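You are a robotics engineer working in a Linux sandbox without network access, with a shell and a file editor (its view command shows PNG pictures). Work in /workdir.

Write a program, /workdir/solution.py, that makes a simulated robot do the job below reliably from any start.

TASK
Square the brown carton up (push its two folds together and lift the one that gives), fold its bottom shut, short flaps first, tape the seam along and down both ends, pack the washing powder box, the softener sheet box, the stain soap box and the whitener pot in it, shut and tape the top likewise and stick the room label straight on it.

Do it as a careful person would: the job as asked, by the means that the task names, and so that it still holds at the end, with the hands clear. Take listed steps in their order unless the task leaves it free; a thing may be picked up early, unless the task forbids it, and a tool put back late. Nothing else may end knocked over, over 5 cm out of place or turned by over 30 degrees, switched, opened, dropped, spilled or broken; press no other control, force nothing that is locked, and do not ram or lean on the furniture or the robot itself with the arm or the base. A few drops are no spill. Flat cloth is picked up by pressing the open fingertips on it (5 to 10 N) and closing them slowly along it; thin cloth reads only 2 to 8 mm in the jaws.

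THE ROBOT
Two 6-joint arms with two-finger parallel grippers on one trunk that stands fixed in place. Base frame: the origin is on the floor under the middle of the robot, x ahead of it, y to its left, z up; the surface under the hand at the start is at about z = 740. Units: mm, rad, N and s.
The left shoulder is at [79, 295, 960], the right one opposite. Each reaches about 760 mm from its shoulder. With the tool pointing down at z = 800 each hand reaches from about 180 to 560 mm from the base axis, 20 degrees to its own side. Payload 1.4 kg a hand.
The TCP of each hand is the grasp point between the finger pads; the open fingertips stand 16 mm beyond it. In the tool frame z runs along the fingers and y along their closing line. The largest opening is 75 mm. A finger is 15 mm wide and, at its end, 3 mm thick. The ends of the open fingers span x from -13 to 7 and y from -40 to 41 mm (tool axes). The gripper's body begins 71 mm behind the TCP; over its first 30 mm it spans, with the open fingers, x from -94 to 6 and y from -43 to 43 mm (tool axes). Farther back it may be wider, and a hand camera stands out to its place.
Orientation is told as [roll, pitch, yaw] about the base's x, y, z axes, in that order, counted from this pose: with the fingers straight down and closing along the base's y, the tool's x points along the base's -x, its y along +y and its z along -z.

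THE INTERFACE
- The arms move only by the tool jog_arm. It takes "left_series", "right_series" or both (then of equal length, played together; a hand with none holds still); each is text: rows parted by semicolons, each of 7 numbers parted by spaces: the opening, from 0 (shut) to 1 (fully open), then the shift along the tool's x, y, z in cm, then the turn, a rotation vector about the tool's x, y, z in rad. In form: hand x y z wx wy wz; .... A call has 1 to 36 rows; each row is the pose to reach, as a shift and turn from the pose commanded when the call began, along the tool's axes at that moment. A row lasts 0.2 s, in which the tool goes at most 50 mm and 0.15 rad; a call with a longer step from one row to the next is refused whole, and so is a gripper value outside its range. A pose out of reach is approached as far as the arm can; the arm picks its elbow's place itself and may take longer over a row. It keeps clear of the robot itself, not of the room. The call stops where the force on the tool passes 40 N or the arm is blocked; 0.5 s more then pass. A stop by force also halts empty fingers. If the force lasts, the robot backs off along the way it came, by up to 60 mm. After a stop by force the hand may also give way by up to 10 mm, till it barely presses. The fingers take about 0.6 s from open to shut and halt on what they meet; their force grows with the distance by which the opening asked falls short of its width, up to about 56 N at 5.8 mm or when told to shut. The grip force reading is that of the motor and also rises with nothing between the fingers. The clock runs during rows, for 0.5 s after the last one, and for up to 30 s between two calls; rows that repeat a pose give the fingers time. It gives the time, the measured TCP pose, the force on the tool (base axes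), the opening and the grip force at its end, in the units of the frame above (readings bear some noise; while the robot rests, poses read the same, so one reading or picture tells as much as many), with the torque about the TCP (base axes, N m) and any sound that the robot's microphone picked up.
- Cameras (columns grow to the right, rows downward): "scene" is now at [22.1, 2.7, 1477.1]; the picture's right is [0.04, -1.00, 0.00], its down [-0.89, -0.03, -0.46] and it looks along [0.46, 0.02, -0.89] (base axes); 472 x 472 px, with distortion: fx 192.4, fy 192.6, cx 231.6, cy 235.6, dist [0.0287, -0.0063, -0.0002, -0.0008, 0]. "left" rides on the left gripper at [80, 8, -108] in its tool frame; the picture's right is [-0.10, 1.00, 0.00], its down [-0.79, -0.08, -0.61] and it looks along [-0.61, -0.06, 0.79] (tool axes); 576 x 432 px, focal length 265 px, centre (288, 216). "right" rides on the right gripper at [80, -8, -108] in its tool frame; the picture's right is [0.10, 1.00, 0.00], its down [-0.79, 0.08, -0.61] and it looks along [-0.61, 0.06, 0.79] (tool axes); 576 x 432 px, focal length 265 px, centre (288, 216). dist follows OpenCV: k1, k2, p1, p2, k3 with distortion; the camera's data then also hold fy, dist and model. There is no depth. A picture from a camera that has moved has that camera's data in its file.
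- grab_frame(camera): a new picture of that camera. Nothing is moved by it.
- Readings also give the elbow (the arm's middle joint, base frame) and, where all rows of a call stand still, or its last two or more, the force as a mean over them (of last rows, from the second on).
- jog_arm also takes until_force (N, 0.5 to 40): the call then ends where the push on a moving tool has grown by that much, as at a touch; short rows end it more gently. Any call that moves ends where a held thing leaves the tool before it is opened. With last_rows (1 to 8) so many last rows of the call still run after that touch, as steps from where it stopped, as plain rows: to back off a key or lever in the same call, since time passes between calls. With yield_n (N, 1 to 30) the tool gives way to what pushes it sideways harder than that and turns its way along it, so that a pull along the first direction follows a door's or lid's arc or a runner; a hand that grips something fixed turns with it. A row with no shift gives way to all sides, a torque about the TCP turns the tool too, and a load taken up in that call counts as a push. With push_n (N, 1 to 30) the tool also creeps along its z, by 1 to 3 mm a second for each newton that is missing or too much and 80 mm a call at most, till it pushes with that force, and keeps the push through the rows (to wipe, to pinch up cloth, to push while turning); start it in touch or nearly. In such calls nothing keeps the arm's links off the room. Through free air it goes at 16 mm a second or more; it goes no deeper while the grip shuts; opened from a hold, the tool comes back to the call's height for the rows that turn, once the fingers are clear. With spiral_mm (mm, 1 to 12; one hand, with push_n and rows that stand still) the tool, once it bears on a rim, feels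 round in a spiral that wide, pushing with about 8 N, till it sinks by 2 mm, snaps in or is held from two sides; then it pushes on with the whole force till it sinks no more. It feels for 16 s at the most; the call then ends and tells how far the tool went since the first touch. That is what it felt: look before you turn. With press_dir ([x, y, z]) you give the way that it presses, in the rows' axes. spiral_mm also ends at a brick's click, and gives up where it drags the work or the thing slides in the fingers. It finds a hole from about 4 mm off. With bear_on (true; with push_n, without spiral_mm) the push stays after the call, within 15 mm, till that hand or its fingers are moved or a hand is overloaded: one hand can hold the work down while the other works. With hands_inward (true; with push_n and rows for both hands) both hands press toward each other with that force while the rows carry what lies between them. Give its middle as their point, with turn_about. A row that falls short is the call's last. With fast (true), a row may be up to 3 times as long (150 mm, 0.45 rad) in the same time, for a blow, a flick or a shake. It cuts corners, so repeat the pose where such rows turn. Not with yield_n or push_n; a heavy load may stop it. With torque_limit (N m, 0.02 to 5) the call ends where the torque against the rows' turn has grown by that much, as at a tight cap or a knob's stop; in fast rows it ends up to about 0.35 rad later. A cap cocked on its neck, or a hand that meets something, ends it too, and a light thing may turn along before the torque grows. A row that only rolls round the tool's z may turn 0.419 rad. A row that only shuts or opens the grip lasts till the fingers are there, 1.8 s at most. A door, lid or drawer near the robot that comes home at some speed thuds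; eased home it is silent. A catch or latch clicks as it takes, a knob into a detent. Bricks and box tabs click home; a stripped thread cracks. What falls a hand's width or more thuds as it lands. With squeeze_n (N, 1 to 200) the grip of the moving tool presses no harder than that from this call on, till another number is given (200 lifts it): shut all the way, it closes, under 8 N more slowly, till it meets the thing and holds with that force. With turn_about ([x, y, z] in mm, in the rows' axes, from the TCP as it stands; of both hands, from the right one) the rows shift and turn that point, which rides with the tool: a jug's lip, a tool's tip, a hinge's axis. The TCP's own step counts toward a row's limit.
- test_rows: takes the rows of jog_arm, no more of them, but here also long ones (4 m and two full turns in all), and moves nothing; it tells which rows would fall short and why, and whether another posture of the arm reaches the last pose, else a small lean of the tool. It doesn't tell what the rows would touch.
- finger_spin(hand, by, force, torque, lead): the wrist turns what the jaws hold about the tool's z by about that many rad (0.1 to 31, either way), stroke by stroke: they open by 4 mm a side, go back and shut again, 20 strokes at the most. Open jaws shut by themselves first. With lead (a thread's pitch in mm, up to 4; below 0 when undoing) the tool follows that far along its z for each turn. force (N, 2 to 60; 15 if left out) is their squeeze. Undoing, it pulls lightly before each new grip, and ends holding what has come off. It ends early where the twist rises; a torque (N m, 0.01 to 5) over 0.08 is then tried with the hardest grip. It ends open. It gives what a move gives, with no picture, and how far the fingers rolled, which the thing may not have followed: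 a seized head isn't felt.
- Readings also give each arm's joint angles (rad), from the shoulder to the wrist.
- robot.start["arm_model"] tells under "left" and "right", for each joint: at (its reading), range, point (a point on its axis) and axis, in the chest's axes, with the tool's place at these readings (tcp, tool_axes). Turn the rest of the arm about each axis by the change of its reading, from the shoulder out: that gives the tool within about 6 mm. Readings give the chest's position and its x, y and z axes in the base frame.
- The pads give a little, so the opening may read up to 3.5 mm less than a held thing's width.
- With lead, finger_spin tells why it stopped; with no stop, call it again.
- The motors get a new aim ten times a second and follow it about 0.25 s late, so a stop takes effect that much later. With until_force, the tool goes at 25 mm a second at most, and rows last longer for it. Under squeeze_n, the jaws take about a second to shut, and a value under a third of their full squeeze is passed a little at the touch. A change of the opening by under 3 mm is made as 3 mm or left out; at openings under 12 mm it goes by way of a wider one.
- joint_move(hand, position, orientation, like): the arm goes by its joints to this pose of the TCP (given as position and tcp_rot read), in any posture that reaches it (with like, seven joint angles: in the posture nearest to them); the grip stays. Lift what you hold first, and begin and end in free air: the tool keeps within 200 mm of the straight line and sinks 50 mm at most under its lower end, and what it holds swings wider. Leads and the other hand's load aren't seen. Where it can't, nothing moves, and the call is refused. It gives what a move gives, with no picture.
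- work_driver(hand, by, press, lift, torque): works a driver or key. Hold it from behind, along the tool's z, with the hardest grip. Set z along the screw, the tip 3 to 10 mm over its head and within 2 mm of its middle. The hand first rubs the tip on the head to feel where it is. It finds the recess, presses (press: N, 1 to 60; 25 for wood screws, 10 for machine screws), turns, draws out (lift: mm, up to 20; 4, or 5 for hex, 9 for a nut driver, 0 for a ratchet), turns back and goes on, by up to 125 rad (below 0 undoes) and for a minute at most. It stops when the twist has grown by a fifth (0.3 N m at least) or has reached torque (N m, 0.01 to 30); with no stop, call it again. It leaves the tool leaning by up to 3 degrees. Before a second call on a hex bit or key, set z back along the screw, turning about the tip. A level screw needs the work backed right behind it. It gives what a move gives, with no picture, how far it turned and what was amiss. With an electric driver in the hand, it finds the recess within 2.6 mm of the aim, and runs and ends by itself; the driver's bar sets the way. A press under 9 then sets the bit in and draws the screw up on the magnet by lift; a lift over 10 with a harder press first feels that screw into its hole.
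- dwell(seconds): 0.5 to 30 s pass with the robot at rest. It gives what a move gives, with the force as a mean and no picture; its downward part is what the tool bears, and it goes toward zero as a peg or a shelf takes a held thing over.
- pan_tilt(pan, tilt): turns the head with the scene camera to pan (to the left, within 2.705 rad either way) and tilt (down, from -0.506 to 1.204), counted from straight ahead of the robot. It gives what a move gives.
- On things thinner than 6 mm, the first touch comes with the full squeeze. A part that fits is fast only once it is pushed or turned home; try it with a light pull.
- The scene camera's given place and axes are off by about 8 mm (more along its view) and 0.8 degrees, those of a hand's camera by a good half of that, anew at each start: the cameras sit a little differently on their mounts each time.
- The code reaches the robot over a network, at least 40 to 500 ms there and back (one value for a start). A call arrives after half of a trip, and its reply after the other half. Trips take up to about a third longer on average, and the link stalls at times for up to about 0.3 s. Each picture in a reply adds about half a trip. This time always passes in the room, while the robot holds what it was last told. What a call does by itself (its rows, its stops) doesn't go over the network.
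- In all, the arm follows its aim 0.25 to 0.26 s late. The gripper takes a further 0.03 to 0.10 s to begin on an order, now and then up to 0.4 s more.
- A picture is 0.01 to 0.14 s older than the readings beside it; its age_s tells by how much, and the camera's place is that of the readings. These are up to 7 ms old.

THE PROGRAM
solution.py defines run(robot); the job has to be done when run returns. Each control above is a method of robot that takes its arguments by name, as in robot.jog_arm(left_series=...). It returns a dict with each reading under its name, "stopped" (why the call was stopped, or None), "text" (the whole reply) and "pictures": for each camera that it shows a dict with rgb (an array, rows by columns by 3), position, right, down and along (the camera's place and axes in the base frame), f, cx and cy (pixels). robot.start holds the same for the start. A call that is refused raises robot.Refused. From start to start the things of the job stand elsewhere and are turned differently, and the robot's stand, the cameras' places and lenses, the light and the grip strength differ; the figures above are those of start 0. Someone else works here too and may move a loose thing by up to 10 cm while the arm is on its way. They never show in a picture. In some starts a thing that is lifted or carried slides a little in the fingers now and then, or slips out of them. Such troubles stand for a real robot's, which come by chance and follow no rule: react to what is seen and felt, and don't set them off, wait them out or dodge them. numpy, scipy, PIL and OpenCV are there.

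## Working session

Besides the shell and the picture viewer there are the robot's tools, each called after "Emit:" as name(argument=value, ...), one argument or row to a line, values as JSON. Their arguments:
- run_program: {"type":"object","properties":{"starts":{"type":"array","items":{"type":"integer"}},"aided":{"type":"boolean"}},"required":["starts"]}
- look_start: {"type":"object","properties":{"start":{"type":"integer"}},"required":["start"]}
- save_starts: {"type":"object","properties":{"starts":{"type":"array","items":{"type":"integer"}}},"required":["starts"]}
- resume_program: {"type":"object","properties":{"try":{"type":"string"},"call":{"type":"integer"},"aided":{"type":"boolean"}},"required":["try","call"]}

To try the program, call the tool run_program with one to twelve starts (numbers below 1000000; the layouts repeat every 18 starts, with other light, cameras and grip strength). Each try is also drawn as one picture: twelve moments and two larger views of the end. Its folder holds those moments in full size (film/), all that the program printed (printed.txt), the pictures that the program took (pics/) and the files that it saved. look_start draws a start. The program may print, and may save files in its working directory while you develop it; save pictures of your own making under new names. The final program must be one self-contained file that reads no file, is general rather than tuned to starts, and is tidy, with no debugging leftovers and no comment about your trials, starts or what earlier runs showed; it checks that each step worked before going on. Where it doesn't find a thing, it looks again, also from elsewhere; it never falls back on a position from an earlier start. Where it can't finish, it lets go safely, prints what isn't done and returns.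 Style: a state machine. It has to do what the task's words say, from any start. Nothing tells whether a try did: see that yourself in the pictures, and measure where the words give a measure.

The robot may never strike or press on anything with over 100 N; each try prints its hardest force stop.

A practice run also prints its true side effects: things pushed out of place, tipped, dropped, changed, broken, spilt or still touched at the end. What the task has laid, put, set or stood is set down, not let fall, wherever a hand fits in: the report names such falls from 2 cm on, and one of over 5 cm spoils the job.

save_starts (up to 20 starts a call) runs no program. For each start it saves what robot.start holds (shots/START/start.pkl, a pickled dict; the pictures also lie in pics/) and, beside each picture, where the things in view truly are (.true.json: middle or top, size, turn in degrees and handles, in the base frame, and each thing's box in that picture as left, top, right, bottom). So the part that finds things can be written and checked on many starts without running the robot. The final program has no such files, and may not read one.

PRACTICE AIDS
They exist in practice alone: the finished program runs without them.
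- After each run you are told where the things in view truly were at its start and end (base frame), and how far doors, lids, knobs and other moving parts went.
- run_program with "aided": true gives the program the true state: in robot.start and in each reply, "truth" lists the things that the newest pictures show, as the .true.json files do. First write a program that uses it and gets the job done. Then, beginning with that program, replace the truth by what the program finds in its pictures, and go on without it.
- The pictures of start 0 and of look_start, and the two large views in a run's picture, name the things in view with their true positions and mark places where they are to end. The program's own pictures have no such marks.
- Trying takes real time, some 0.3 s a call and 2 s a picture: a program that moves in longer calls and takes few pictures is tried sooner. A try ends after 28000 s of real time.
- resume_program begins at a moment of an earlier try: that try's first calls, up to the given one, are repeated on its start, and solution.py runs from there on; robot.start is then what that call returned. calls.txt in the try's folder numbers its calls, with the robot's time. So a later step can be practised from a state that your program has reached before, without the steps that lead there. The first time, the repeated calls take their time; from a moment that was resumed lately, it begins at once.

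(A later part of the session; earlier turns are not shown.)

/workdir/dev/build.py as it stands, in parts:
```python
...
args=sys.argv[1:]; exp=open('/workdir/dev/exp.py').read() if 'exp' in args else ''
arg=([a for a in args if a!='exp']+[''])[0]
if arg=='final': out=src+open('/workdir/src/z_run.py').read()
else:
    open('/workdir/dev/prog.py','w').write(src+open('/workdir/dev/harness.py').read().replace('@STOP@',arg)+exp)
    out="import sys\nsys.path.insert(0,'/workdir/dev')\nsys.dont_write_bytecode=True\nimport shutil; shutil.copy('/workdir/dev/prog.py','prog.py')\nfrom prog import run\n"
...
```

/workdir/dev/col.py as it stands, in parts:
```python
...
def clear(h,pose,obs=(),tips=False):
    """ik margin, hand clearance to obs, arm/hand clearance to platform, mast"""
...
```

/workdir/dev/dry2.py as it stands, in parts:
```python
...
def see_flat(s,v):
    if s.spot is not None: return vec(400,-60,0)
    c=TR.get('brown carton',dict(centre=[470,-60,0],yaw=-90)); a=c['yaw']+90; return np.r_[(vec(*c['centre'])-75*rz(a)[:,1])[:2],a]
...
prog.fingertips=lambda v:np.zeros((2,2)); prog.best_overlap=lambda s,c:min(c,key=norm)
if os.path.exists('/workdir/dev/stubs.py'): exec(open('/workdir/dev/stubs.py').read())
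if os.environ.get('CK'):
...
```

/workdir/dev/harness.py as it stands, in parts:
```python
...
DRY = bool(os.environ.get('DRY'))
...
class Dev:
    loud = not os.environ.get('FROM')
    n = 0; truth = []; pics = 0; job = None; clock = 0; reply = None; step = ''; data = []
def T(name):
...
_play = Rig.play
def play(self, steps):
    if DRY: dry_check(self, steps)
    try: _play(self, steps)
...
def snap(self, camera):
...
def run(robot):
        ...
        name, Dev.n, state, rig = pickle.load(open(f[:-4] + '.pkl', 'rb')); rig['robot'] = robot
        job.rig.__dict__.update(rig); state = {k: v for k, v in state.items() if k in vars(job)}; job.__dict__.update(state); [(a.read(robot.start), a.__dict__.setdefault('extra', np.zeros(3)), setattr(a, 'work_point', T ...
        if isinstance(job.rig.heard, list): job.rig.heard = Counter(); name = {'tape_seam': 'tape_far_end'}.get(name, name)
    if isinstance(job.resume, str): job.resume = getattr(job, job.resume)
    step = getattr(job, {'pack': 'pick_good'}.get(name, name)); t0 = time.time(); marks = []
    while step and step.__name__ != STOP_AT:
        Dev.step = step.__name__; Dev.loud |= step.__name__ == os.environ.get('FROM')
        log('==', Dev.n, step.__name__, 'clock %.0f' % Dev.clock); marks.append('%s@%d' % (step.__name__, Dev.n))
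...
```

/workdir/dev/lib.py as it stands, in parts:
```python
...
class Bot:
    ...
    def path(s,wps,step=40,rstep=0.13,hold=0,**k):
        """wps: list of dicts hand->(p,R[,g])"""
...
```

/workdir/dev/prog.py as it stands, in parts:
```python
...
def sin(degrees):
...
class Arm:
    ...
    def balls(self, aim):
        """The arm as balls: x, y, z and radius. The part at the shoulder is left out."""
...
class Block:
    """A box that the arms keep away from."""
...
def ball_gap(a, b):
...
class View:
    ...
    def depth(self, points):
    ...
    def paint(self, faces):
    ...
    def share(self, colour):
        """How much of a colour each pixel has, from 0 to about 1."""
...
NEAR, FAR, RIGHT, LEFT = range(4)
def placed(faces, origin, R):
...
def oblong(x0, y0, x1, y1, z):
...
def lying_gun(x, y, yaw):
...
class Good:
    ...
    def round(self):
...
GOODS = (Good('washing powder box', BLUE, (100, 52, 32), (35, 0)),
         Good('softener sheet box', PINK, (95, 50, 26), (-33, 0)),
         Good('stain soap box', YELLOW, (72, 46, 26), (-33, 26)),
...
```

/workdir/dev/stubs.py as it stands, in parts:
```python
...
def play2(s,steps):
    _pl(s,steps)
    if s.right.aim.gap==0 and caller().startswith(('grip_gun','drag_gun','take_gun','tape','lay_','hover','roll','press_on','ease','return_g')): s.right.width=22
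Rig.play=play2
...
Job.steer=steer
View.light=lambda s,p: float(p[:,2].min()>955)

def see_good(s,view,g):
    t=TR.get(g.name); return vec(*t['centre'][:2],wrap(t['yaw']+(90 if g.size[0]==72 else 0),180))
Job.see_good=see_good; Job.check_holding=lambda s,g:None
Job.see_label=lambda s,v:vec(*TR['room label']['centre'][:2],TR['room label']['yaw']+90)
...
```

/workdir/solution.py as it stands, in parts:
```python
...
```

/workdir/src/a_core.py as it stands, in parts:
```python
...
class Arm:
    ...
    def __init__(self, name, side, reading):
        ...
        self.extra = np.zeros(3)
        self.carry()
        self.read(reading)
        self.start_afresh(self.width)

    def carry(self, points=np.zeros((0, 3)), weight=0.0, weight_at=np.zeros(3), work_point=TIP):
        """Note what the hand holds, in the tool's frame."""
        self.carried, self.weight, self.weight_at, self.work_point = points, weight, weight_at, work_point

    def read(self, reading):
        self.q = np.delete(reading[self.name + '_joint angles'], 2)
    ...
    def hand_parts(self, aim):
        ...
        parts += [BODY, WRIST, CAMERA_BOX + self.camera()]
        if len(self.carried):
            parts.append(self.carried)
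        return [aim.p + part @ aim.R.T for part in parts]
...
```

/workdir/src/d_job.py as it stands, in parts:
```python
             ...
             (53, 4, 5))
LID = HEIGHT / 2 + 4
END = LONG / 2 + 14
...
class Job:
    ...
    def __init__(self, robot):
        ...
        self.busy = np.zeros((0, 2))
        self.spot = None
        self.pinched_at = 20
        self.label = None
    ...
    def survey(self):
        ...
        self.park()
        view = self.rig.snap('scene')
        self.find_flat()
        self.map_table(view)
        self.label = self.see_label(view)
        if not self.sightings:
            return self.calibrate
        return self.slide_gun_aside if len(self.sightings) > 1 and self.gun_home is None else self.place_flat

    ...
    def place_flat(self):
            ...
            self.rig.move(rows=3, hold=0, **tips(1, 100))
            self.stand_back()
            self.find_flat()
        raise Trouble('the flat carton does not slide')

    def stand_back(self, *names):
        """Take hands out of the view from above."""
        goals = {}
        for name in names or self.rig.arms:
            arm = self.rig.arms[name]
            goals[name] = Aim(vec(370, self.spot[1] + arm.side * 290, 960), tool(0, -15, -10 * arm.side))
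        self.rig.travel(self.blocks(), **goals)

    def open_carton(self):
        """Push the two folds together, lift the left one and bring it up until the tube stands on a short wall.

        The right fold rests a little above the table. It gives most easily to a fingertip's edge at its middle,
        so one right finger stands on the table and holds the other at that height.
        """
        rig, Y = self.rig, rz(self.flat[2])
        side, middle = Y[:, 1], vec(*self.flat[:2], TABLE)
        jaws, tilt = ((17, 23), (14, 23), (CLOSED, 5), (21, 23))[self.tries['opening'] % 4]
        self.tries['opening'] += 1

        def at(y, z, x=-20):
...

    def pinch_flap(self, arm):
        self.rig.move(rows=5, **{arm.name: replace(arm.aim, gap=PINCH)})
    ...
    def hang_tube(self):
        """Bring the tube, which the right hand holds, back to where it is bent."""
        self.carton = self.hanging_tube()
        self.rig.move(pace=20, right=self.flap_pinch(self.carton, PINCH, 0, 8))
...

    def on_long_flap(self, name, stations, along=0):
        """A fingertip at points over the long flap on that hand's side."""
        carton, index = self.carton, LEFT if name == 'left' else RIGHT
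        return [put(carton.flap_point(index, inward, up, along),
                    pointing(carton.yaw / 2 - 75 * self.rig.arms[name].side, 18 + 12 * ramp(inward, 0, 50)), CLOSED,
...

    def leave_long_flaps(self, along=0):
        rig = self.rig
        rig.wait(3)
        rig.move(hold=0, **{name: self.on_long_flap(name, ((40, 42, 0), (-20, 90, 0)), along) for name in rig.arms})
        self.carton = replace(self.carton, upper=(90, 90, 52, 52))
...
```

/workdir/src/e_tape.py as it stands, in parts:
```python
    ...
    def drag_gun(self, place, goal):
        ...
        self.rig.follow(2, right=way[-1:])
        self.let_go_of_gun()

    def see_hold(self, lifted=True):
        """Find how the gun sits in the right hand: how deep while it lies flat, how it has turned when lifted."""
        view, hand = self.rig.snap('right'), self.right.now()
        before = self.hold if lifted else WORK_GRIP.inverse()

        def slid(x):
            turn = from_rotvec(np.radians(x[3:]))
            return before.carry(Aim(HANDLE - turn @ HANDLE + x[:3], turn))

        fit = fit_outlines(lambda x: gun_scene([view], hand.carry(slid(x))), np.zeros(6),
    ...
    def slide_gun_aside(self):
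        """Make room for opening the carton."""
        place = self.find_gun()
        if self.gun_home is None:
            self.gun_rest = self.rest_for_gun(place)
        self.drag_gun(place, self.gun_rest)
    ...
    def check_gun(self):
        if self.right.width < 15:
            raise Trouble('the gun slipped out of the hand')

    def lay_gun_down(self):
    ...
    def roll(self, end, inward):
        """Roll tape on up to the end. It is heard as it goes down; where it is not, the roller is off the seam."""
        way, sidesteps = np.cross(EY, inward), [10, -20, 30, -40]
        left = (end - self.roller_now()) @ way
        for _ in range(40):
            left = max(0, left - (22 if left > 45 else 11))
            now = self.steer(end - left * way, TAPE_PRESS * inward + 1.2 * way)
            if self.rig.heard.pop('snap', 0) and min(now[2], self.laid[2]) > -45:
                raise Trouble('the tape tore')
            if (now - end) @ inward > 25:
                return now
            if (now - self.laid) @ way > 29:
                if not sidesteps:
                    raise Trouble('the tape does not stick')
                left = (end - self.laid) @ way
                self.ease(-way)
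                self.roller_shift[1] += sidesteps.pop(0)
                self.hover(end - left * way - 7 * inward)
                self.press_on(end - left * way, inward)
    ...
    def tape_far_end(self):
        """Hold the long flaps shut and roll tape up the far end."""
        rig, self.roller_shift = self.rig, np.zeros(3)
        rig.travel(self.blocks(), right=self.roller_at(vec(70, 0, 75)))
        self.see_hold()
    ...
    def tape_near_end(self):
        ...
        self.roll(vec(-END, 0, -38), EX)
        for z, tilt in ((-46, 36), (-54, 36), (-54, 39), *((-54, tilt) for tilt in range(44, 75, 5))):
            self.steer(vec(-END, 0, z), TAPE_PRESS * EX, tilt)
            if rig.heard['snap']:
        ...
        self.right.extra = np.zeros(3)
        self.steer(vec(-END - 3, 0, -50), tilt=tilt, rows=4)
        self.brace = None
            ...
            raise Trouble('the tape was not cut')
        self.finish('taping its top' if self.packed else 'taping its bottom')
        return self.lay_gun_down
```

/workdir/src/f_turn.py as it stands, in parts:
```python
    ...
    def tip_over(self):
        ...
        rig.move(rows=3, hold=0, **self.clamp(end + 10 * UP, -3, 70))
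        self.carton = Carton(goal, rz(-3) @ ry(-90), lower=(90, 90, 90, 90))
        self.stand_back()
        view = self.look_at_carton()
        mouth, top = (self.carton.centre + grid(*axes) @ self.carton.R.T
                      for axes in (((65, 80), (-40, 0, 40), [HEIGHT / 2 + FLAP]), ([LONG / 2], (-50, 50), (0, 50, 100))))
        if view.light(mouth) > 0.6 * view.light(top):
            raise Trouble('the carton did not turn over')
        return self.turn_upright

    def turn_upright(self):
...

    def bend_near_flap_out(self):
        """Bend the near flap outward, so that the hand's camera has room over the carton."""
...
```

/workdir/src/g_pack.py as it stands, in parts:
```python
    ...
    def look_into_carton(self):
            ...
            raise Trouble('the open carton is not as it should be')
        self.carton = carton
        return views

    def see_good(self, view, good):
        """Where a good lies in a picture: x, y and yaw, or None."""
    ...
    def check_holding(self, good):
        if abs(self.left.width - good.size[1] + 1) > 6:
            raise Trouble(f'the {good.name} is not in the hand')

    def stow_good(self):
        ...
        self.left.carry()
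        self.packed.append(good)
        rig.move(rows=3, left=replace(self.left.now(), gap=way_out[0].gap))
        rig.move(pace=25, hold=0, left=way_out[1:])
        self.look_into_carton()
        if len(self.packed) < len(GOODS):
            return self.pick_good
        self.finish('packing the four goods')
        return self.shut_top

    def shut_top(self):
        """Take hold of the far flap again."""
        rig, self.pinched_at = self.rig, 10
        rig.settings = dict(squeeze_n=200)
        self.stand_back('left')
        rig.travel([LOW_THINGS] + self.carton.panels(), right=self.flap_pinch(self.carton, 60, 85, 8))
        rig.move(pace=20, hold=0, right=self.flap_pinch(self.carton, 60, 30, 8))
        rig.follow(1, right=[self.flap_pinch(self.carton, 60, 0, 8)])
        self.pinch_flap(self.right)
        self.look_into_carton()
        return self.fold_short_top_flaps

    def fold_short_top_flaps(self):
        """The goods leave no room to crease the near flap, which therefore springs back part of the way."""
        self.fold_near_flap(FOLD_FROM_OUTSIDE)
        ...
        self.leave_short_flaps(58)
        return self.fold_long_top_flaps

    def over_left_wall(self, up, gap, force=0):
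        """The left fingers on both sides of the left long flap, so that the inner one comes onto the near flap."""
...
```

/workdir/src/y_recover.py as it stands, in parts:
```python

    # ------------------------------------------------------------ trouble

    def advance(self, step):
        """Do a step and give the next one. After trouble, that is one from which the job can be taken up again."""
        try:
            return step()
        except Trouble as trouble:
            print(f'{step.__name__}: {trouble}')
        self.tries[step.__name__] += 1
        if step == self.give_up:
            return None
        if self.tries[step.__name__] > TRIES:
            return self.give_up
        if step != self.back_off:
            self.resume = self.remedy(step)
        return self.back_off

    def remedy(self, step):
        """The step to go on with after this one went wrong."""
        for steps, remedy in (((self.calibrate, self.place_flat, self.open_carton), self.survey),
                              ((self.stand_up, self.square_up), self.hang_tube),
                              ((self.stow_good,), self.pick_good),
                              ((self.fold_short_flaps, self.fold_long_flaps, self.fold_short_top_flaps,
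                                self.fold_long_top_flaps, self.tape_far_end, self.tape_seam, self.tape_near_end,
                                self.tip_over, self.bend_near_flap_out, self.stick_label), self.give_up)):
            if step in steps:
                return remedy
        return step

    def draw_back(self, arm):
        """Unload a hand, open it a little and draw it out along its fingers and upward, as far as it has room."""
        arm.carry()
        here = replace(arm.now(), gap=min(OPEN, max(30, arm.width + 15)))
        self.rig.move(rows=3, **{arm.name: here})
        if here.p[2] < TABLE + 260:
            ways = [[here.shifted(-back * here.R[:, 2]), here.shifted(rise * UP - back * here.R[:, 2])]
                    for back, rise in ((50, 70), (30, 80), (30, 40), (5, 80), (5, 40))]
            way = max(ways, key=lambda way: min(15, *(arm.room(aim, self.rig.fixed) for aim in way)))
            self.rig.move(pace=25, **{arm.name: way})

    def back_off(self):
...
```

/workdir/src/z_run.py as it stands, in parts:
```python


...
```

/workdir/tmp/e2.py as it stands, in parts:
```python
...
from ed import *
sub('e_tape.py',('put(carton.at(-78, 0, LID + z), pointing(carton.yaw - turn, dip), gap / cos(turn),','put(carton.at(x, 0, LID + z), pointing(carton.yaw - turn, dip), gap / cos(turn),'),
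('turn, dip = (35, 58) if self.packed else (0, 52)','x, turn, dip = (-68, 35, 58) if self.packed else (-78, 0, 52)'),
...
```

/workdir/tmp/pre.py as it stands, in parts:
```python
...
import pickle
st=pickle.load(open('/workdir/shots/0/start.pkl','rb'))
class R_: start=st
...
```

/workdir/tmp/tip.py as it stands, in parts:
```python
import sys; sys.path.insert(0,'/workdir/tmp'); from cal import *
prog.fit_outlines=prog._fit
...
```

```bash
cd /workdir && cat > tmp/e1.py <<'EOF'
import sys; sys.path.insert(0,'dev'); from ed import *
sub('a_core.py',('''        self.carry()
        self.read(reading)
''','''        self.taken_at = None
        self.carry()
        self.read(reading)
'''),
('''        self.carried, self.weight, self.weight_at, self.work_point = points, weight, weight_at, work_point
''','''        self.carried, self.weight, self.weight_at, self.work_point = points, weight, weight_at, work_point
        self.taken_at = (self.taken_at or self.aim) if len(points) else None
'''),
('''        if len(self.carried):
            parts''','''        if self.taken_at:
            parts'''))
sub('e_tape.py',('''        if self.right.width < 15:
            raise''','''        if self.right.width < 15:
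            self.right.carry()
            raise'''),
('''        place = self.find_gun()
        if self.lifting_room''','''        place = self.find_gun()
        self.look_at_carton(4)
        if self.lifting_room'''),
('''        self.let_go_of_gun()
        return self.return_gun if self.packed else self.tip_over
''','''        self.let_go_of_gun()
        return self.after_taping

    def taping(self):
        return 'taping its top' if self.packed else 'taping its bottom'

    def after_taping(self):
        if self.taping() in self.to_do:
            return self.take_gun
        return self.return_gun if self.packed else self.tip_over
'''),
('''        self.finish('taping its top' if self.packed else 'taping its bottom')''','''        self.finish(self.taping())'''),
('''        """Roll tape on up to the end. It is heard as it goes down; where it is not, the roller is off the seam."""
''','''        """Roll tape on up to the end.

        The tape is heard as it goes down; where it is not, the roller is off the seam. Where it tears, a new piece
        is begun, which does not matter at the very start.
        """
'''),
('''            now = self.steer(end - left * way, TAPE_PRESS * inward + 1.2 * way)
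            if self.rig.heard.pop('snap', 0) and min(now[2], self.laid[2]) > -45:
                raise Trouble('the tape tore')
''','''            stuck = self.laid
            now = self.steer(end - left * way, TAPE_PRESS * inward + 1.2 * way)
            torn = self.rig.heard.pop('snap', 0) and min(now[2], stuck[2]) > -45
'''),
('''            if (now - self.laid) @ way > 29:''','''            if torn or (now - self.laid) @ way > 29:'''),
('''                left = (end - self.laid) @ way
                self.ease(-way)
                self.roller_shift[1] += sidesteps.pop(0)
''','''                left = (end - stuck) @ way
                self.ease(-way)
                self.roller_shift[1] += sidesteps.pop(0) * (not torn)
'''),
('''        for z, tilt in ((-46, 36), (-54, 36), (-54, 39), *((-54, tilt) for tilt in range(44, 75, 5))):
''','''        low = -50 if self.packed else -54
        for z, tilt in ((-46, 36), (low, 36), *((low, tilt) for tilt in range(39, 75, 5))):
'''),
('''            self.steer(vec(-END - 3, 0, -50)''' if 0 else '''        rig, self.roller_shift = self.rig, np.zeros(3)
''','''        rig, self.roller_shift, self.brace = self.rig, np.zeros(3), None
'''))
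sub('f_turn.py',('''        self.carton = Carton(goal, rz(-3) @ ry(-90), lower=(90, 90, 90, 90))
        self.stand_back()
        view = self.look_at_carton()
        mouth, top = (self.carton.centre + grid(*axes) @ self.carton.R.T
                      for axes in (((65, 80), (-40, 0, 40), [HEIGHT / 2 + FLAP]), ([LONG / 2], (-50, 50), (0, 50, 100))))
        if view.light(mouth) > 0.6 * view.light(top):
            raise Trouble('the carton did not turn over')
        return self.turn_upright
''','''        self.stand_back()
        return self.check_turn

    def check_turn(self):
        """Go on from the way that the carton lies, which its dark mouth tells: on its end, upright or bottom up."""
        view, shut, rim = self.rig.snap('scene'), (90, 90, 90, 90), HEIGHT / 2 + FLAP

        def find(x, z, R):
            return self.see_carton([view], Carton(vec(x, self.spot[1], TABLE + z), R, lower=shut), (20, 20, 10, 0.01),
                                   grid(range(-90, 91, 30), range(-60, 61, 30), (-12, 0, 12), [0]))

        def light(*axes):
            return view.light(self.carton.centre + grid(*axes) @ self.carton.R.T)

        self.carton, fit = find(430, LONG / 2 + CARD, rz(-3) @ ry(-90))
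        if fit.good(0.35) and light((65, 80), (-40, 0, 40), [rim]) < 0.6 * light([LONG / 2], (-50, 50), (0, 50, 100)):
            return self.turn_upright
        self.carton, fit = find(420, LID, LEVEL)
        if fit.good(0.35) and light((-60, 0, 60), (-45, 0, 45), [rim]) < 0.6:
            return self.hold_far_flap
        self.carton = Carton(vec(*self.carton.centre[:2], STANDING), self.carton.R, upper=shut)
        raise Trouble('the carton did not turn over')
'''),
('''        self.carton = carton
        return view

''','''        self.carton = carton

'''),
('''        view = self.rig.snap('scene')
        carton, fit = self.see_carton([view], self.carton, (20, 20, 10, 0.01 if self.packed else skew),
                                      grid((-30, 0, 30), (-30, 0, 30), (-12, 0, 12), [0]))
        if not fit.good(0.35):
            raise Trouble('the carton is not as it should be')
        self.carton = carton
''','''        """Find the carton from above, near to where it was or else farther off."""
        view = self.rig.snap('scene')
        for reach in (1, 4):
            steps = np.arange(-reach, reach + 1)
            carton, fit = self.see_carton([view], self.carton, (20, 20, 10, 0.01 if self.packed else skew),
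                                          grid(30 * steps, 30 * steps, 12 * steps, [0]))
            if fit.good(0.35) and norm(carton.centre - self.carton.centre) < 45 * reach:
                self.carton = carton
                return
        raise Trouble('the carton is not as it should be')
'''),
('''    def bend_near_flap_out(self):''','''    def hold_far_flap(self):
        """Take hold of the far flap of the upright carton."""
        rig, self.pinched_at = self.rig, 10
        rig.settings = dict(squeeze_n=200)
        self.stand_back('left')
        self.look_at_carton()
        self.pinch_far_flap()
        self.look_into_carton()
        return self.fold_short_top_flaps if self.packed else self.bend_near_flap_out

    def bend_near_flap_out(self):'''))
cut('g_pack.py','''        self.packed.append(good)
        rig.move(rows=3''','''    def fold_short_top_flaps''','''        rig.move(rows=3, left=replace(self.left.now(), gap=way_out[0].gap))
        rig.move(pace=25, hold=0, left=way_out[1:])
        return self.check_good

    def check_good(self):
        """Count the good as packed if its colour shows in the carton's mouth."""
        good, area = GOODS[len(self.packed)], 0
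        for view in self.look_into_carton():
            mouth = placed([oblong(-LONG / 2, -SHORT / 2, LONG / 2, SHORT / 2, LID + 16)], self.carton.centre,
                           self.carton.R)
            pixels = view.share(good.colour)[view.paint(mouth) > view.hidden] > 0.42
            area += pixels.sum() * (view.depth(self.carton.centre) / view.focal[0]) ** 2
        if area > 1200:
            self.packed.append(good)
        if len(self.packed) < len(GOODS):
            return self.pick_good
        self.finish('packing the four goods')
        return self.hold_far_flap

    # ------------------------------------------------------------ shutting the top

''')
sub('g_pack.py',('''good.size[1] + 1) > 6:
''','''good.size[1] + 1) > 6:
            self.left.carry()
'''),('return self.fold_long_top_flaps','return self.fold_right_top_flap'))
cut('g_pack.py','    def over_left_wall',None,'''    def fold_right_top_flap(self):
        """Fold one long flap, while the left hand keeps the near flap down and the carton in its place."""
        rig = self.rig

        def over(up, force=0):
            return put(self.carton.flap_point(LEFT, 0, up, -62), self.carton.R @ tool(0, -8), 64, -force * UP)

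        way = self.on_long_flap('right', LONG_FOLD)
        rig.travel([LOW_THINGS] + self.carton.panels(), left=over(100), right=way.pop(0))
        rig.move(pace=25, hold=0, left=over(50))
        rig.follow(1, left=[over(30), over(12, 3), over(-5, 4)])
        self.pinch_flap(self.left)
        self.work_against(self.left, way, patience=1)
        self.work_against(self.left, self.on_long_flap('right', LONG_HOLDING), pressing=True)
        free = replace(self.left.now(), gap=45)
        rig.move(rows=3, hold=0, left=free)
        rig.move(pace=25, hold=0, left=free.shifted(105 * UP))
        self.carton = replace(self.carton, upper=(90, 90, 90, 0))
        return self.fold_left_top_flap

    def hold_right_top_flap(self):
        """Press the right long flap down again."""
        self.look_at_carton()
        way = self.on_long_flap('right', ((30, 90, 0), (42, 45, 0), (48, 22, 5)) + LONG_HOLDING)
        self.rig.travel([LOW_THINGS] + self.carton.panels(), right=way.pop(0))
        self.rig.follow(pressing=True, right=way)
        return self.fold_left_top_flap

    def fold_left_top_flap(self):
        """Fold the other long flap, while the right hand presses on the first one."""
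        way = self.on_long_flap('left', LONG_FOLD)
        self.rig.travel([LOW_THINGS] + self.carton.panels(), left=way.pop(0))
        self.work_against(self.right, way, patience=1, repeats=1)
        return self.leave_long_flaps()
''')
sub('d_job.py',('''LID = HEIGHT''','''LONG_HOLDING = ((45, 4, 10), (42, 4, 16))
LID = HEIGHT'''),
('''    def on_long_flap(self, name, stations, along=0):
        """A fingertip at points over the long flap on that hand's side."""
        carton, index = self.carton, LEFT if name == 'left' else RIGHT
''','''    def hold_long_flap(self):
        """Pinch the right long flap and slide the carton back to its place, to fold the short flaps anew."""
        rig, self.pinched_at = self.rig, None

        def over(up, gap=OPEN):
            return put(self.carton.flap_point(RIGHT, 0, up, 35), self.carton.R @ tool(0, -25), gap)

        self.carton = replace(self.carton, upper=(30, 30, 0, 0))
        self.look_at_carton(8)
        rig.travel([LOW_THINGS] + self.carton.panels(), right=over(105))
        rig.follow(1, right=[over(70), over(45)])
        self.pinch_flap(self.right)
        x, y, yaw = (420, -20, -15) if self.packed else (390, self.spot[1], 0)
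        self.carton = replace(self.carton, centre=vec(x, y, self.carton.centre[2]), R=rz(yaw))
        rig.move(pace=15, hold=0, right=over(47, PINCH))
        rig.follow(1, right=[over(45, PINCH)])
        self.look_at_carton(8)
        return self.fold_short_top_flaps if self.packed else self.fold_short_flaps

    def on_long_flap(self, name, stations):
        """A fingertip at points over the long flap on that hand's side."""
        carton, index, along = self.carton, LEFT if name == 'left' else RIGHT, -35 if self.packed else 0
'''),
('def leave_long_flaps(self, along=0):','def leave_long_flaps(self):'),
('(-20, 90, 0)), along) for','(-20, 90, 0))) for'),
('''    def pinch_flap(self, arm):''','''    def pinch_far_flap(self):
        """Pinch the upper far flap of the standing carton."""
        rig, carton = self.rig, self.carton
        rig.travel([LOW_THINGS] + carton.panels(), right=self.flap_pinch(carton, 60, 85, 8))
        rig.move(pace=20, hold=0, right=self.flap_pinch(carton, 60, 30, 8))
        rig.follow(1, right=[self.flap_pinch(carton, 60, 0, 8)])
        self.pinch_flap(self.right)

    def pinch_flap(self, arm):'''),
('''        """Bring the tube, which the right hand holds, back to where it is bent."""
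''','''        """Bring the tube back to where it is bent. If it has slipped from the right hand, it is taken again."""
        if self.right.aim.gap != PINCH or self.right.width < 1.6:
            self.draw_back(self.right)
            self.park('right')
            self.carton, self.pinched_at = Carton(self.spot + UP * (STANDING - TABLE), LEVEL, self.carton.corner), 20
            self.look_at_carton(20)
            self.pinch_far_flap()
'''))
open('src/y_recover.py','w').write('''
    # ------------------------------------------------------------ trouble

    def advance(self, step):
        """Do a step and give the next one. After trouble, that is one from which the job can be taken up again."""
        try:
            return step()
        except Trouble as trouble:
            print(f'{step.__name__}: {trouble}')
        self.tries[step.__name__] += 1
        hopeless = self.tries[step.__name__] > TRIES
        if step in (self.back_off, self.give_up):
            return {self.back_off: self.give_up}.get(step) if hopeless else step
        self.resume = self.give_up if hopeless else self.remedy(step)
        return self.back_off

    def remedy(self, step):
        """The step to go on with after this one went wrong."""
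        if self.left.taken_at:
            return self.stow_good
        if self.right.taken_at:
            return self.lay_gun_down if step not in (self.take_label, self.stick_label) else self.stick_label
        remedies = {
            self.survey: (self.calibrate, self.place_flat, self.open_carton),
            self.hang_tube: (self.stand_up, self.square_up),
            self.hold_long_flap: (self.fold_short_flaps, self.fold_long_flaps, self.fold_short_top_flaps,
                                  self.fold_right_top_flap),
            self.hold_right_top_flap if self.packed else self.fold_long_flaps: (self.hold_long_flap,
                                                                                self.fold_left_top_flap),
            self.after_taping: (self.tape_far_end, self.tape_seam, self.tape_near_end, self.lay_gun_down),
            self.check_turn: (self.tip_over, self.turn_upright),
            self.tip_over: (self.check_turn,),
            self.hold_far_flap: (self.bend_near_flap_out,),
            self.check_good: (self.pick_good, self.stow_good),
            self.press_label: (self.stick_label,)}
        return next((remedy for remedy, steps in remedies.items() if step in steps), step)

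    def draw_back(self, *arms):
        """Stop pushing, let go of all but what is carried, and lift the hands as far as they have room."""
        self.rig.move(rows=4, **{arm.name: replace(arm.staying(), gap=arm.aim.gap)
                                 if arm.taken_at or arm.aim.gap == CLOSED else replace(arm.staying(), gap=OPEN)
                                 for arm in arms})
        for arm in sorted(arms, key=lambda arm: arm.side):
            here = arm.aim.slack()
            if here.p[2] < TABLE + 260:
                ways = [[here.shifted(30 * UP), here.shifted(vec(ahead, 0, rise))]
                        for rise in (130, 100, 70, 40) for ahead in (0, -30, 30)]
                way = max(ways, key=lambda way: min(12, arm.room(way[1], self.rig.fixed)))
                self.rig.move(pace=25, **{arm.name: way})

    def back_off(self):
        """Take away the hands, but for those that must keep their hold for the step that follows."""
        holding = {self.take_tube: self.left, self.hang_tube: self.right}.get(self.resume)
        free = [arm for arm in self.rig.arms.values() if arm is not holding]
        self.places.clear()
        self.draw_back(*free)
        self.park(*(arm.name for arm in free))
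        if self.resume == self.stow_good:
            self.look_at_carton()
        return self.resume

    def give_up(self):
        """Set down what is carried where it was taken, and leave the job as it is, with the hands clear."""
        for name, arm in self.rig.arms.items():
            if arm.taken_at:
                self.rig.travel(self.blocks(), **{name: arm.taken_at.shifted(80 * UP)})
                self.rig.move(pace=20, **{name: arm.taken_at})
                arm.carry()
        self.draw_back(self.left, self.right)
        self.park()
        return None
''')
EOF
python tmp/e1.py; grep -n "self.hold\b" src/*.py | grep -v "self.hold\.\|carry(self.hold" ; grep -n "carried" src/*.py dev/harness.py | cut -c1-140
```

```text
src/d_job.py:49:        self.hold = None
src/e_tape.py:42:        self.hold = None
src/e_tape.py:61:        before = self.hold if lifted else WORK_GRIP.inverse()
src/e_tape.py:71:        self.hold = hold = slid(fit.x)
src/a_core.py:209:        self.carried, self.weight, self.weight_at, self.work_point = points, weight, weight_at, work_point
src/a_core.py:255:            parts.append(self.carried)
src/g_pack.py:115:            depth = (R @ hold.p)[2] - (self.left.carried @ R.T)[:, 2].min()
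src/y_recover.py:39:        """Stop pushing, let go of all but what is carried, and lift the hands as far as they have room."""
src/y_recover.py:63:        """Set down what is carried where it was taken, and leave the job as it is, with the hands clear."""
dev/harness.py:93:            D = np.array([[b.distance(P).min() for P in arm.hand_parts(a)][:6] + [999] * (not len(arm.carried)) + [(b.dist
dev/harness.py:95:        ghost = copy.copy(arm); ghost.carried = arm.carried[:0]; C = [Aim(*ghost.command(s[h]), s[h].gap) for s in steps]
```

```bash
cd /workdir && cat > tmp/e1.py <<'EOF'
import sys; sys.path.insert(0,'dev'); from ed import *
sub('a_core.py',('''        if self.taken_at:
            parts''','''        if len(self.carried):
            parts'''))
sub('e_tape.py',('''        rig = self.rig
        aim = replace(lying_gun(*self.gun_rest)''','''        rig = self.rig
        self.check_gun()
        aim = replace(lying_gun(*self.gun_rest)'''))
sub('y_recover.py',('''        if step in (self.back_off, self.give_up):
            return {self.back_off: self.give_up}.get(step) if hopeless else step
''','''        if step == self.give_up:
            return None if hopeless else step
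        if step == self.back_off:
            return self.give_up if hopeless else step
'''))
h=open('dev/harness.py').read()
h=h.replace("""def play(self, steps):
    if DRY: dry_check""","""FAULTS = [f.split(':') for f in (os.environ.get('FAULTS') or '@FAULTS@').split(',') if ':' in f]
def play(self, steps):
    Dev.plays += 1
    for f in FAULTS:
        if f[0] == Dev.step and int(f[1]) == Dev.plays: FAULTS.remove(f); raise Trouble('injected')
    if DRY: dry_check""").replace("    n = 0; truth","    plays = 0; n = 0; truth").replace("Dev.step = step.__name__;","Dev.plays = 0; Dev.step = step.__name__;")
h=h.replace("a.__dict__.setdefault('extra', np.zeros(3)),","a.__dict__.setdefault('extra', np.zeros(3)), a.__dict__.setdefault('taken_at', a.aim if len(a.carried) else None),")
h=h.replace("{'pack': 'pick_good'}","{'shut_top': 'hold_far_flap', 'fold_long_top_flaps': 'fold_right_top_flap'}")
open('dev/harness.py','w').write(h)
b=open('dev/build.py').read()
b=b.replace("arg=([a for a in args if a!='exp']+[''])[0]","arg=([a for a in args if a!='exp' and ':' not in a]+[''])[0]; faults=([a for a in args if ':' in a]+[''])[0]").replace(".replace('@STOP@',arg)",".replace('@STOP@',arg).replace('@FAULTS@',faults)")
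open('dev/build.py','w').write(b)
s=open('dev/stubs.py').read()
s=s.replace("View.light=lambda s,p: float(p[:,2].min()>955)","View.light=lambda s,p: float(p[:,2].min()>955)\ndef check_good(s):\n    s.look_into_carton(); s.packed.append(GOODS[len(s.packed)]); s.finish('packing the four goods')\n    return s.pick_good if len(s.packed)<4 else s.hold_far_flap\nJob.check_good=check_good")
open('dev/stubs.py','w').write(s)
EOF
python tmp/e1.py; python dev/build.py; FROM=fold_short_flaps python dev/dry2.py 0 > tmp/base.txt; tail -1 tmp/base.txt | cut -c1-900;  FROM=fold_short_flaps FAULTS=fold_short_flaps:22,tape_seam:6,bend_near_flap_out:5,stow_good:4,fold_short_top_flaps:25,fold_left_top_flap:5,tape_near_end:6 python dev/dry2.py 0 > tmp/f.txt; diff <(sed 's/:[0-9]*//' tmp/base.txt | sort -u) <(sed 's/:[0-9]*//' tmp/f.txt | sort -u) | grep "^>" | cut -c1-1200
```

```text
get_ready@0 survey@6 calibrate@9 survey@35 place_flat@38 calibrate@47 survey@80 slide_gun_aside@83 survey@94 place_flat@97 open_carton@97 take_tube@123 stand_up@128 square_up@130 fold_short_flaps@140 fold_long_flaps@178 take_gun@191 tape_far_end@201 tape_seam@220 tape_near_end@246 lay_gun_down@263 back_off@263 after_taping@267 tip_over@267 check_turn@287 turn_upright@288 bend_near_flap_out@295 pick_good@312 stow_good@322 check_good@331 pick_good@334 stow_good@341 check_good@350 pick_good@353 stow_good@360 check_good@369 pick_good@372 stow_good@379 check_good@388 hold_far_flap@391 fold_short_top_flaps@400 fold_right_top_flap@437 fold_left_top_flap@455 take_gun@468 tape_far_end@478 tape_seam@495 tape_near_end@520 lay_gun_down@537 back_off@537 after_taping@541 return_gun@541 take_label@552 stick_label@565 press_label@583 end@604 clock 1149 real 14   TODO 0
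>     bend_near l ik -0.03@13/15 [0.74, 0.69, 0.97, 1.56, 1.41, -1.09]
>     draw_back arms 42
>     draw_back arms 50
>     draw_back r ik -0.02@3/5 [-0.88, 0.02, 1.57, 1.56, 1.57, -0.18]
>     fold_near arms 27
>     fold_near arms 52
>     hover r room 7 g-B
>     let_go_of arms 27
>     let_go_of arms 43
>     park arms 39
>     park r ik -0.02@0/37 [-0.87, 0.02, 1.57, 1.55, 1.57, -0.18]
>     park r ik 0.06@0/3 [-0.84, 0.05, 1.62, 1.48, 1.57, -0.14]
>     park r room -9 g-P
>     plan park ['left', 'right'] spare -17
>     plan park ['left', 'right'] spare -5
>     plan park ['left'] spare -11
>     plan park ['right'] spare -4
>     tip_over l ik 0.05@3/4 [0.27, 0.7, 2.69, -1.49, 0.67, 1.62]
>     work_agai arms 24
>     work_agai arms 25
>     work_agai arms 26
>     work_agai arms 27
>     work_agai arms 30
>     work_agai arms 33
>     work_agai arms 39
> bend_near_flap_out injected
> fold_left_top_flap injected
> fold_short_flaps injected
> fold_short_top_flaps injected
> get_ready@0 survey@6 calibrate@9 survey@35 place_flat@38 calibrate@47 survey@80 slide_gun_aside@83 survey@94 place_flat@97 open_carton@97 take_tube@123 stand_up@128 square_up@130 fold_short_flaps@140 back_off@161 hold_long_flap@166 fold_short_flaps@174 fold_long_flaps@213 take_gun@226 tape_far_end@236 tape_seam@255 back_off@260 lay_gun_down@265 back_off@265 after_taping@267 take_gun@267 tape_far_end@277 tape_seam@296 tape_near_end@322 back_off@327 lay_gun_down@332 back_off@332 after_taping@335 take_gun@335 tape_far_end@345 tape_seam@364 tape_near_end@390 lay_gun_down@407 back_off@407 after_taping@411 tip_over@411 check_turn@431 turn_upright@432 bend_near_flap_out@439 back_off@443 hold_far_flap@448 bend_near_flap_out@457 pick_good@474 stow_good@484 back_off@487 stow_good@493 check_good@503 pick_good@506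 stow_good@516 check_good@525 pick_good@528 stow_good@535 check_good@544 pick_good@547 stow_good@554 check_good@563 hold_far_flap@566 fold_short_top_flaps@575 back_off@599 hold_long_flap@604 fold_short_top_flaps@612 fold_right_top_flap@650 fold_left_top_flap@668 back_off@672 hold_right_top_flap@676 fold_left_top_flap@682 take_gun@695 tape_far_end@705 tape_seam@722 tape_near_end@747 
> stow_good injected
> tape_near_end injected
> tape_seam injected
```

```bash
cd /workdir && cat > tmp/scan.py <<'EOF'
import sys; sys.path.insert(0,'/workdir/tmp'); from cal import *
st=pickle.load(open('/workdir/shots/0/start.pkl','rb'))
class R: start=st
j=Job(R); fixed=[PLATFORM,MAST,Block(vec(540,-60,740)+ry(40)@vec(40,0,160),ry(40),vec(40,270,170))]
for name,C,path in (('bottom',Carton(vec(390,-35,STANDING),LEVEL),FOLD_FROM_UPRIGHT),('top',Carton(vec(420,-20,TABLE+LID),rz(-15)),FOLD_FROM_OUTSIDE)):
    j.carton=C; L=[j.left.balls(j.over_flap(NEAR,i,u,g,l,6,f)) for i,u,g,l,f in path]; out=[]
    for roll,pitch,along in grid((0,10,20,30),(-35,-25,-15,-5),(0,35,60,85)):
        def over(up,gap): return put(C.flap_point(RIGHT,0,0,along)+C.R@rx(roll)@UP*up,C.R@rx(roll)@tool(0,pitch),gap)
        a=over(45,0); B=j.right.balls(a)
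        out.append((round(min(ball_gap(B,l) for l in L)),round(min(j.right.room(x,fixed) for x in (a,over(105,75)))),roll,pitch,along))
    print(name,sorted([tuple(map(int,o)) for o in out],key=lambda o:(o[2],-min(o[0]-30,o[1])))[0:64:16],sorted([tuple(map(int,o)) for o in out],key=lambda o:-min(o[0]-40,o[1]))[:8])
EOF
python tmp/scan.py
```

```text
bottom [(39, 40, 0, -25, 85), (62, 29, 10, -15, 60), (82, 51, 20, -15, 60), (100, 69, 30, -15, 60)] [(111, 62, 30, -15, 85), (100, 69, 30, -15, 60), (93, 74, 30, -15, 35), (92, 79, 30, -15, 0), (90, 106, 30, -25, 85), (83, 110, 30, -25, 60), (99, 43, 30, -5, 0), (82, 51, 20, -15, 60)]
top [(60, 32, 0, -15, 85), (75, 71, 10, -15, 85), (98, 74, 20, -5, 60), (132, 92, 30, -5, 85)] [(132, 92, 30, -5, 85), (118, 100, 30, -5, 60), (111, 130, 30, -15, 85), (109, 107, 30, -5, 35), (113, 65, 20, -5, 85), (100, 137, 30, -15, 60), (99, 115, 30, -5, 0), (98, 74, 20, -5, 60)]
```

```bash
cd /workdir && cat > tmp/e1.py <<'EOF'
import sys; sys.path.insert(0,'dev'); from ed import *
sub('d_job.py',('''            return put(self.carton.flap_point(RIGHT, 0, up, 35), self.carton.R @ tool(0, -25), gap)
''','''            return put(self.carton.flap_point(RIGHT, -up * sin(10), up, 60), self.carton.R @ tool(10, -15), gap)
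'''),('''        self.spot = None
''','''        self.spot = vec(400, -35, TABLE)
'''))
sub('y_recover.py',('''        self.park(*(arm.name for arm in free))''','''        self.stand_back(*(arm.name for arm in free))'''))
s=open('dev/dry2.py').read()
s=s.replace("if s.spot is not None: return vec(400,-60,0)","if Dev.step=='place_flat' or getattr(Dev,'placed',0): Dev.placed=1; return vec(400,-60,0)")
open('dev/dry2.py','w').write(s)
s=open('dev/stubs.py').read()
s=s.replace("if s.right.aim.gap==0 and caller().startswith((","if s.right.aim.gap==0 and (Dev.job.hold is not None) or s.right.aim.gap==0 and caller().startswith((")
open('dev/stubs.py','w').write(s)
EOF
python tmp/e1.py; python dev/build.py; FROM=fold_short_flaps python dev/dry2.py 0 > tmp/base.txt; tail -1 tmp/base.txt | cut -c1-100;  FROM=fold_short_flaps FAULTS=fold_short_flaps:22,tape_seam:6,bend_near_flap_out:5,stow_good:4,fold_short_top_flaps:25,fold_left_top_flap:5,tape_near_end:6 python dev/dry2.py 0 > tmp/f.txt; diff <(sed 's/:[0-9]*//' tmp/base.txt | sort -u) <(sed 's/:[0-9]*//' tmp/f.txt | sort -u) | grep "^>" | cut -c1-100; grep -v "^  " tmp/base.txt | cut -c1-200
```

```text
get_ready@0 survey@6 calibrate@9 survey@35 place_flat@38 calibrate@47 survey@80 slide_gun_aside@83 s
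>     bend_near l ik -0.03@13/15 [0.74, 0.69, 0.97, 1.56, 1.41, -1.09]
>     draw_back arms 42
>     draw_back arms 50
>     draw_back r ik -0.02@3/5 [-0.88, 0.02, 1.57, 1.56, 1.57, -0.18]
>     hover r room 7 g-B
>     plan stand_bac ['left', 'right'] spare -0
>     plan stand_bac ['left', 'right'] spare -20
>     plan stand_bac ['left', 'right'] spare -4
>     plan stand_bac ['right'] spare -1
>     stand_bac arms 41
>     stand_bac r ik -0.01@15/42 [0.02, 0.53, 0.69, 1.55, 0.31, -1.42]
>     stand_bac r ik 0.01@0/22 [-0.84, 0.02, 1.58, 1.53, 1.57, -0.18]
>     tip_over l ik 0.05@3/4 [0.27, 0.7, 2.69, -1.49, 0.67, 1.62]
> bend_near_flap_out injected
> fold_left_top_flap injected
> fold_short_flaps injected
> fold_short_top_flaps injected
> get_ready@0 survey@6 calibrate@9 survey@35 place_flat@38 calibrate@47 survey@80 slide_gun_aside@83
> stow_good injected
> tape_near_end injected
> tape_seam injected
get_ready@0 survey@6 calibrate@9 survey@35 place_flat@38 calibrate@47 survey@80 slide_gun_aside@83 survey@94 place_flat@97 open_carton@97 take_tube@123 stand_up@128 square_up@130 fold_short_flaps@140 
```

```bash
cd /workdir && python dev/build.py fold_short_flaps:24,tape_seam:7,tape_near_end:6,tip_over:5,bend_near_flap_out:6,stow_good:4,fold_short_top_flaps:28,fold_left_top_flap:5 && grep -n "^FAULTS\|^STOP_AT" dev/prog.py | cut -c1-220
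```

```text
2344:STOP_AT = os.environ.get('STOP_AT') or ''
2409:FAULTS = [f.split(':') for f in (os.environ.get('FAULTS') or 'fold_short_flaps:24,tape_seam:7,tape_near_end:6,tip_over:5,bend_near_flap_out:6,stow_good:4,fold_short_top_flaps:28,fold_left_top_flap:5').split(',') if 
```

Emit:
resume_program(
  try="122_start18",
  call=151,
  aided=true,
)

```text
start 18: the program ran to its end; ended at 1883 s after 877 calls; force stops 7, the hardest at 74 N; side effects: none; picture: runs/132_start18/film.png
truly, at the start (base frame, mm): brown carton middle [308.0, -19.0, 742.0], turned -90.0 degrees; washing powder box middle [401.0, 391.0, 760.0], turned 145.0 degrees; brown carton inside top [266.0, -19.0, 818.0], turned -90.0 degrees; softener sheet box middle [352.0, 321.0, 757.0], turned 145.0 degrees; stain soap box middle [335.0, 222.0, 757.0], turned 145.0 degrees; whitener pot middle [264.0, 271.0, 764.0], turned 145.0 degrees; room label middle [550.0, -365.0, 815.0], turned -108.0 degrees; brown carton front bottom flap middle [222.0, -18.0, 742.0], turned to 0.0 degrees (shut 90.0, open 0.0); brown carton left bottom flap middle [226.0, 17.0, 748.0], turned to 0.0 degrees (shut 90.0, open 0.0); brown carton left wall middle [308.0, 16.0, 748.0], turned to 2.0 degrees (shut 90.0, open 0.0); brown carton back bottom flap middle [221.0, -168.0, 751.0], turned to 0.0 degrees (shut 90.0, open 0.0); brown carton back wall middle [307.0, -169.0, 751.0], turned to 178.0 degrees (shut 90.0, open 0.0); goods tray middle [350.0, 319.0, 746.0], turned 145.0 degrees; brown carton left top flap middle [391.0, 16.0, 748.0], turned to 0.0 degrees (shut 90.0, open 0.0); brown carton front top flap middle [395.0, -19.0, 742.0], turned to 0.0 degrees (shut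 90.0, open 0.0); brown carton back top flap middle [394.0, -169.0, 751.0], turned to 0.0 degrees (shut 90.0, open 0.0)
truly, at the end (base frame, mm): brown carton middle [377.0, -22.0, 790.0], turned -1.0 degrees; washing powder box middle [360.0, -84.0, 762.0], turned 180.0 degrees; softener sheet box middle [361.0, -148.0, 759.0], turned 179.0 degrees; stain soap box middle [362.0, -150.0, 785.0], turned -91.0 degrees; whitener pot middle [357.0, -103.0, 798.0], turned -160.0 degrees; room label middle [550.0, -365.0, 815.0], turned -108.0 degrees; red tape gun middle [318.0, -425.0, 769.0], turned 60.0 degrees; goods tray middle [350.0, 319.0, 746.0], turned 145.0 degrees; brown carton back top flap middle [376.0, -177.0, 876.0], turned to -1.3 degrees (shut 90.0, open 0.0); brown carton back wall middle [376.0, -176.0, 790.0], turned to 91.2 degrees (shut 90.0, open 0.0); brown carton left top flap middle [300.0, -96.0, 848.0], turned to 69.4 degrees (shut 90.0, open 0.0); label feeder middle [575.0, -373.0, 777.0], turned -108.0 degrees; brown carton left wall middle [265.0, -96.0, 790.0], turned to 88.8 degrees (shut 90.0, open 0.0)
truly, parts that move: brown carton front bottom flap turns from 90 (shut) to 0 (open) degrees: 0 at the start, -1.6 to 90.4 on the way, 89.9 at the end; brown carton left bottom flap turns from 90 (shut) to 0 (open) degrees: 0 at the start, -3.3 to 149.9 on the way, 89.7 at the end; brown carton left wall turns from 90 (shut) to 0 (open) degrees: 2 at the start, 2 to 93.1 on the way, 88.8 at the end; brown carton back bottom flap turns from 90 (shut) to 0 (open) degrees: 0 at the start, -8.3 to 90.4 on the way, 89.9 at the end; brown carton back wall turns from 90 (shut) to 0 (open) degrees: 178 at the start, 86.9 to 178 on the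 way, 91.2 at the end; brown carton left top flap turns from 90 (shut) to 0 (open) degrees: 0 at the start, -99.8 to 116 on the way, 69.4 at the end; brown carton front top flap turns from 90 (shut) to 0 (open) degrees: 0 at the start, -5.9 to 9.2 on the way, 1 at the end; brown carton back top flap turns from 90 (shut) to 0 (open) degrees: 0 at the start, -10.6 to 2.5 on the way, -1.3 at the end
resume 122_start18/ck_151_fold_short_flaps.sig 0.002
fold_short_flaps: injected
hold_long_flap: the carton is not as it should be
fold_long_flaps: something is in the way of a hand
fold_long_flaps: something is in the way of a hand
tape_seam: injected
tape_near_end: injected
tip_over: injected
check_turn: the carton did not turn over
bend_near_flap_out: injected
stow_good: injected
fold_short_top_flaps: injected
fold_right_top_flap: something is in the way of a hand
fold_right_top_flap: something is in the way of a hand
hold_long_flap: the carton is not as it should be
fold_left_top_flap: injected
hold_right_top_flap: something is in the way of a hand
fold_left_top_flap: the arm was stopped: stopped in row 2 (right hand): the force on the tool passed its limit at 74 N (the readings are from after the stop); the commanded pose is now the measured one
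hold_right_top_flap: the arm was stopped: stopped in row 2 (right hand): the force on the tool passed its limit at 40 N (the readings are from after the stop); the commanded pose is now the measured one
hold_right_top_flap: the arm was stopped: stopped in row 2 (right hand): the force on the tool passed its limit at 41 N (the readings are from after the stop); the commanded pose is now the measured one
hold_right_top_flap: the arm was stopped: stopped in row 2 (right hand): the force on the tool passed its limit at 40 N (the readings are from after the stop); the commanded pose is now the measured one
hold_right_top_flap: the arm was stopped: stopped in row 2 (right hand): the force on the tool passed its limit at 40 N (the readings are from after the stop); the commanded pose is now the measured one
hold_right_top_flap: the arm was stopped: stopped in row 2 (right hand): the force on the tool passed its limit at 41 N (the readings are from after the stop); the commanded pose is now the measured one
hold_right_top_flap: the arm was stopped: stopped in row 2 (right hand): the force on the tool passed its limit at 40 N (the readings are from after the stop); the commanded pose is now the measured one
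back_off@1019 give_up@1024 end@1028 clock 1883 real 2499 mid(376,-99,790) y-1 t90 ltf=69 lw=88 TODO 3
```

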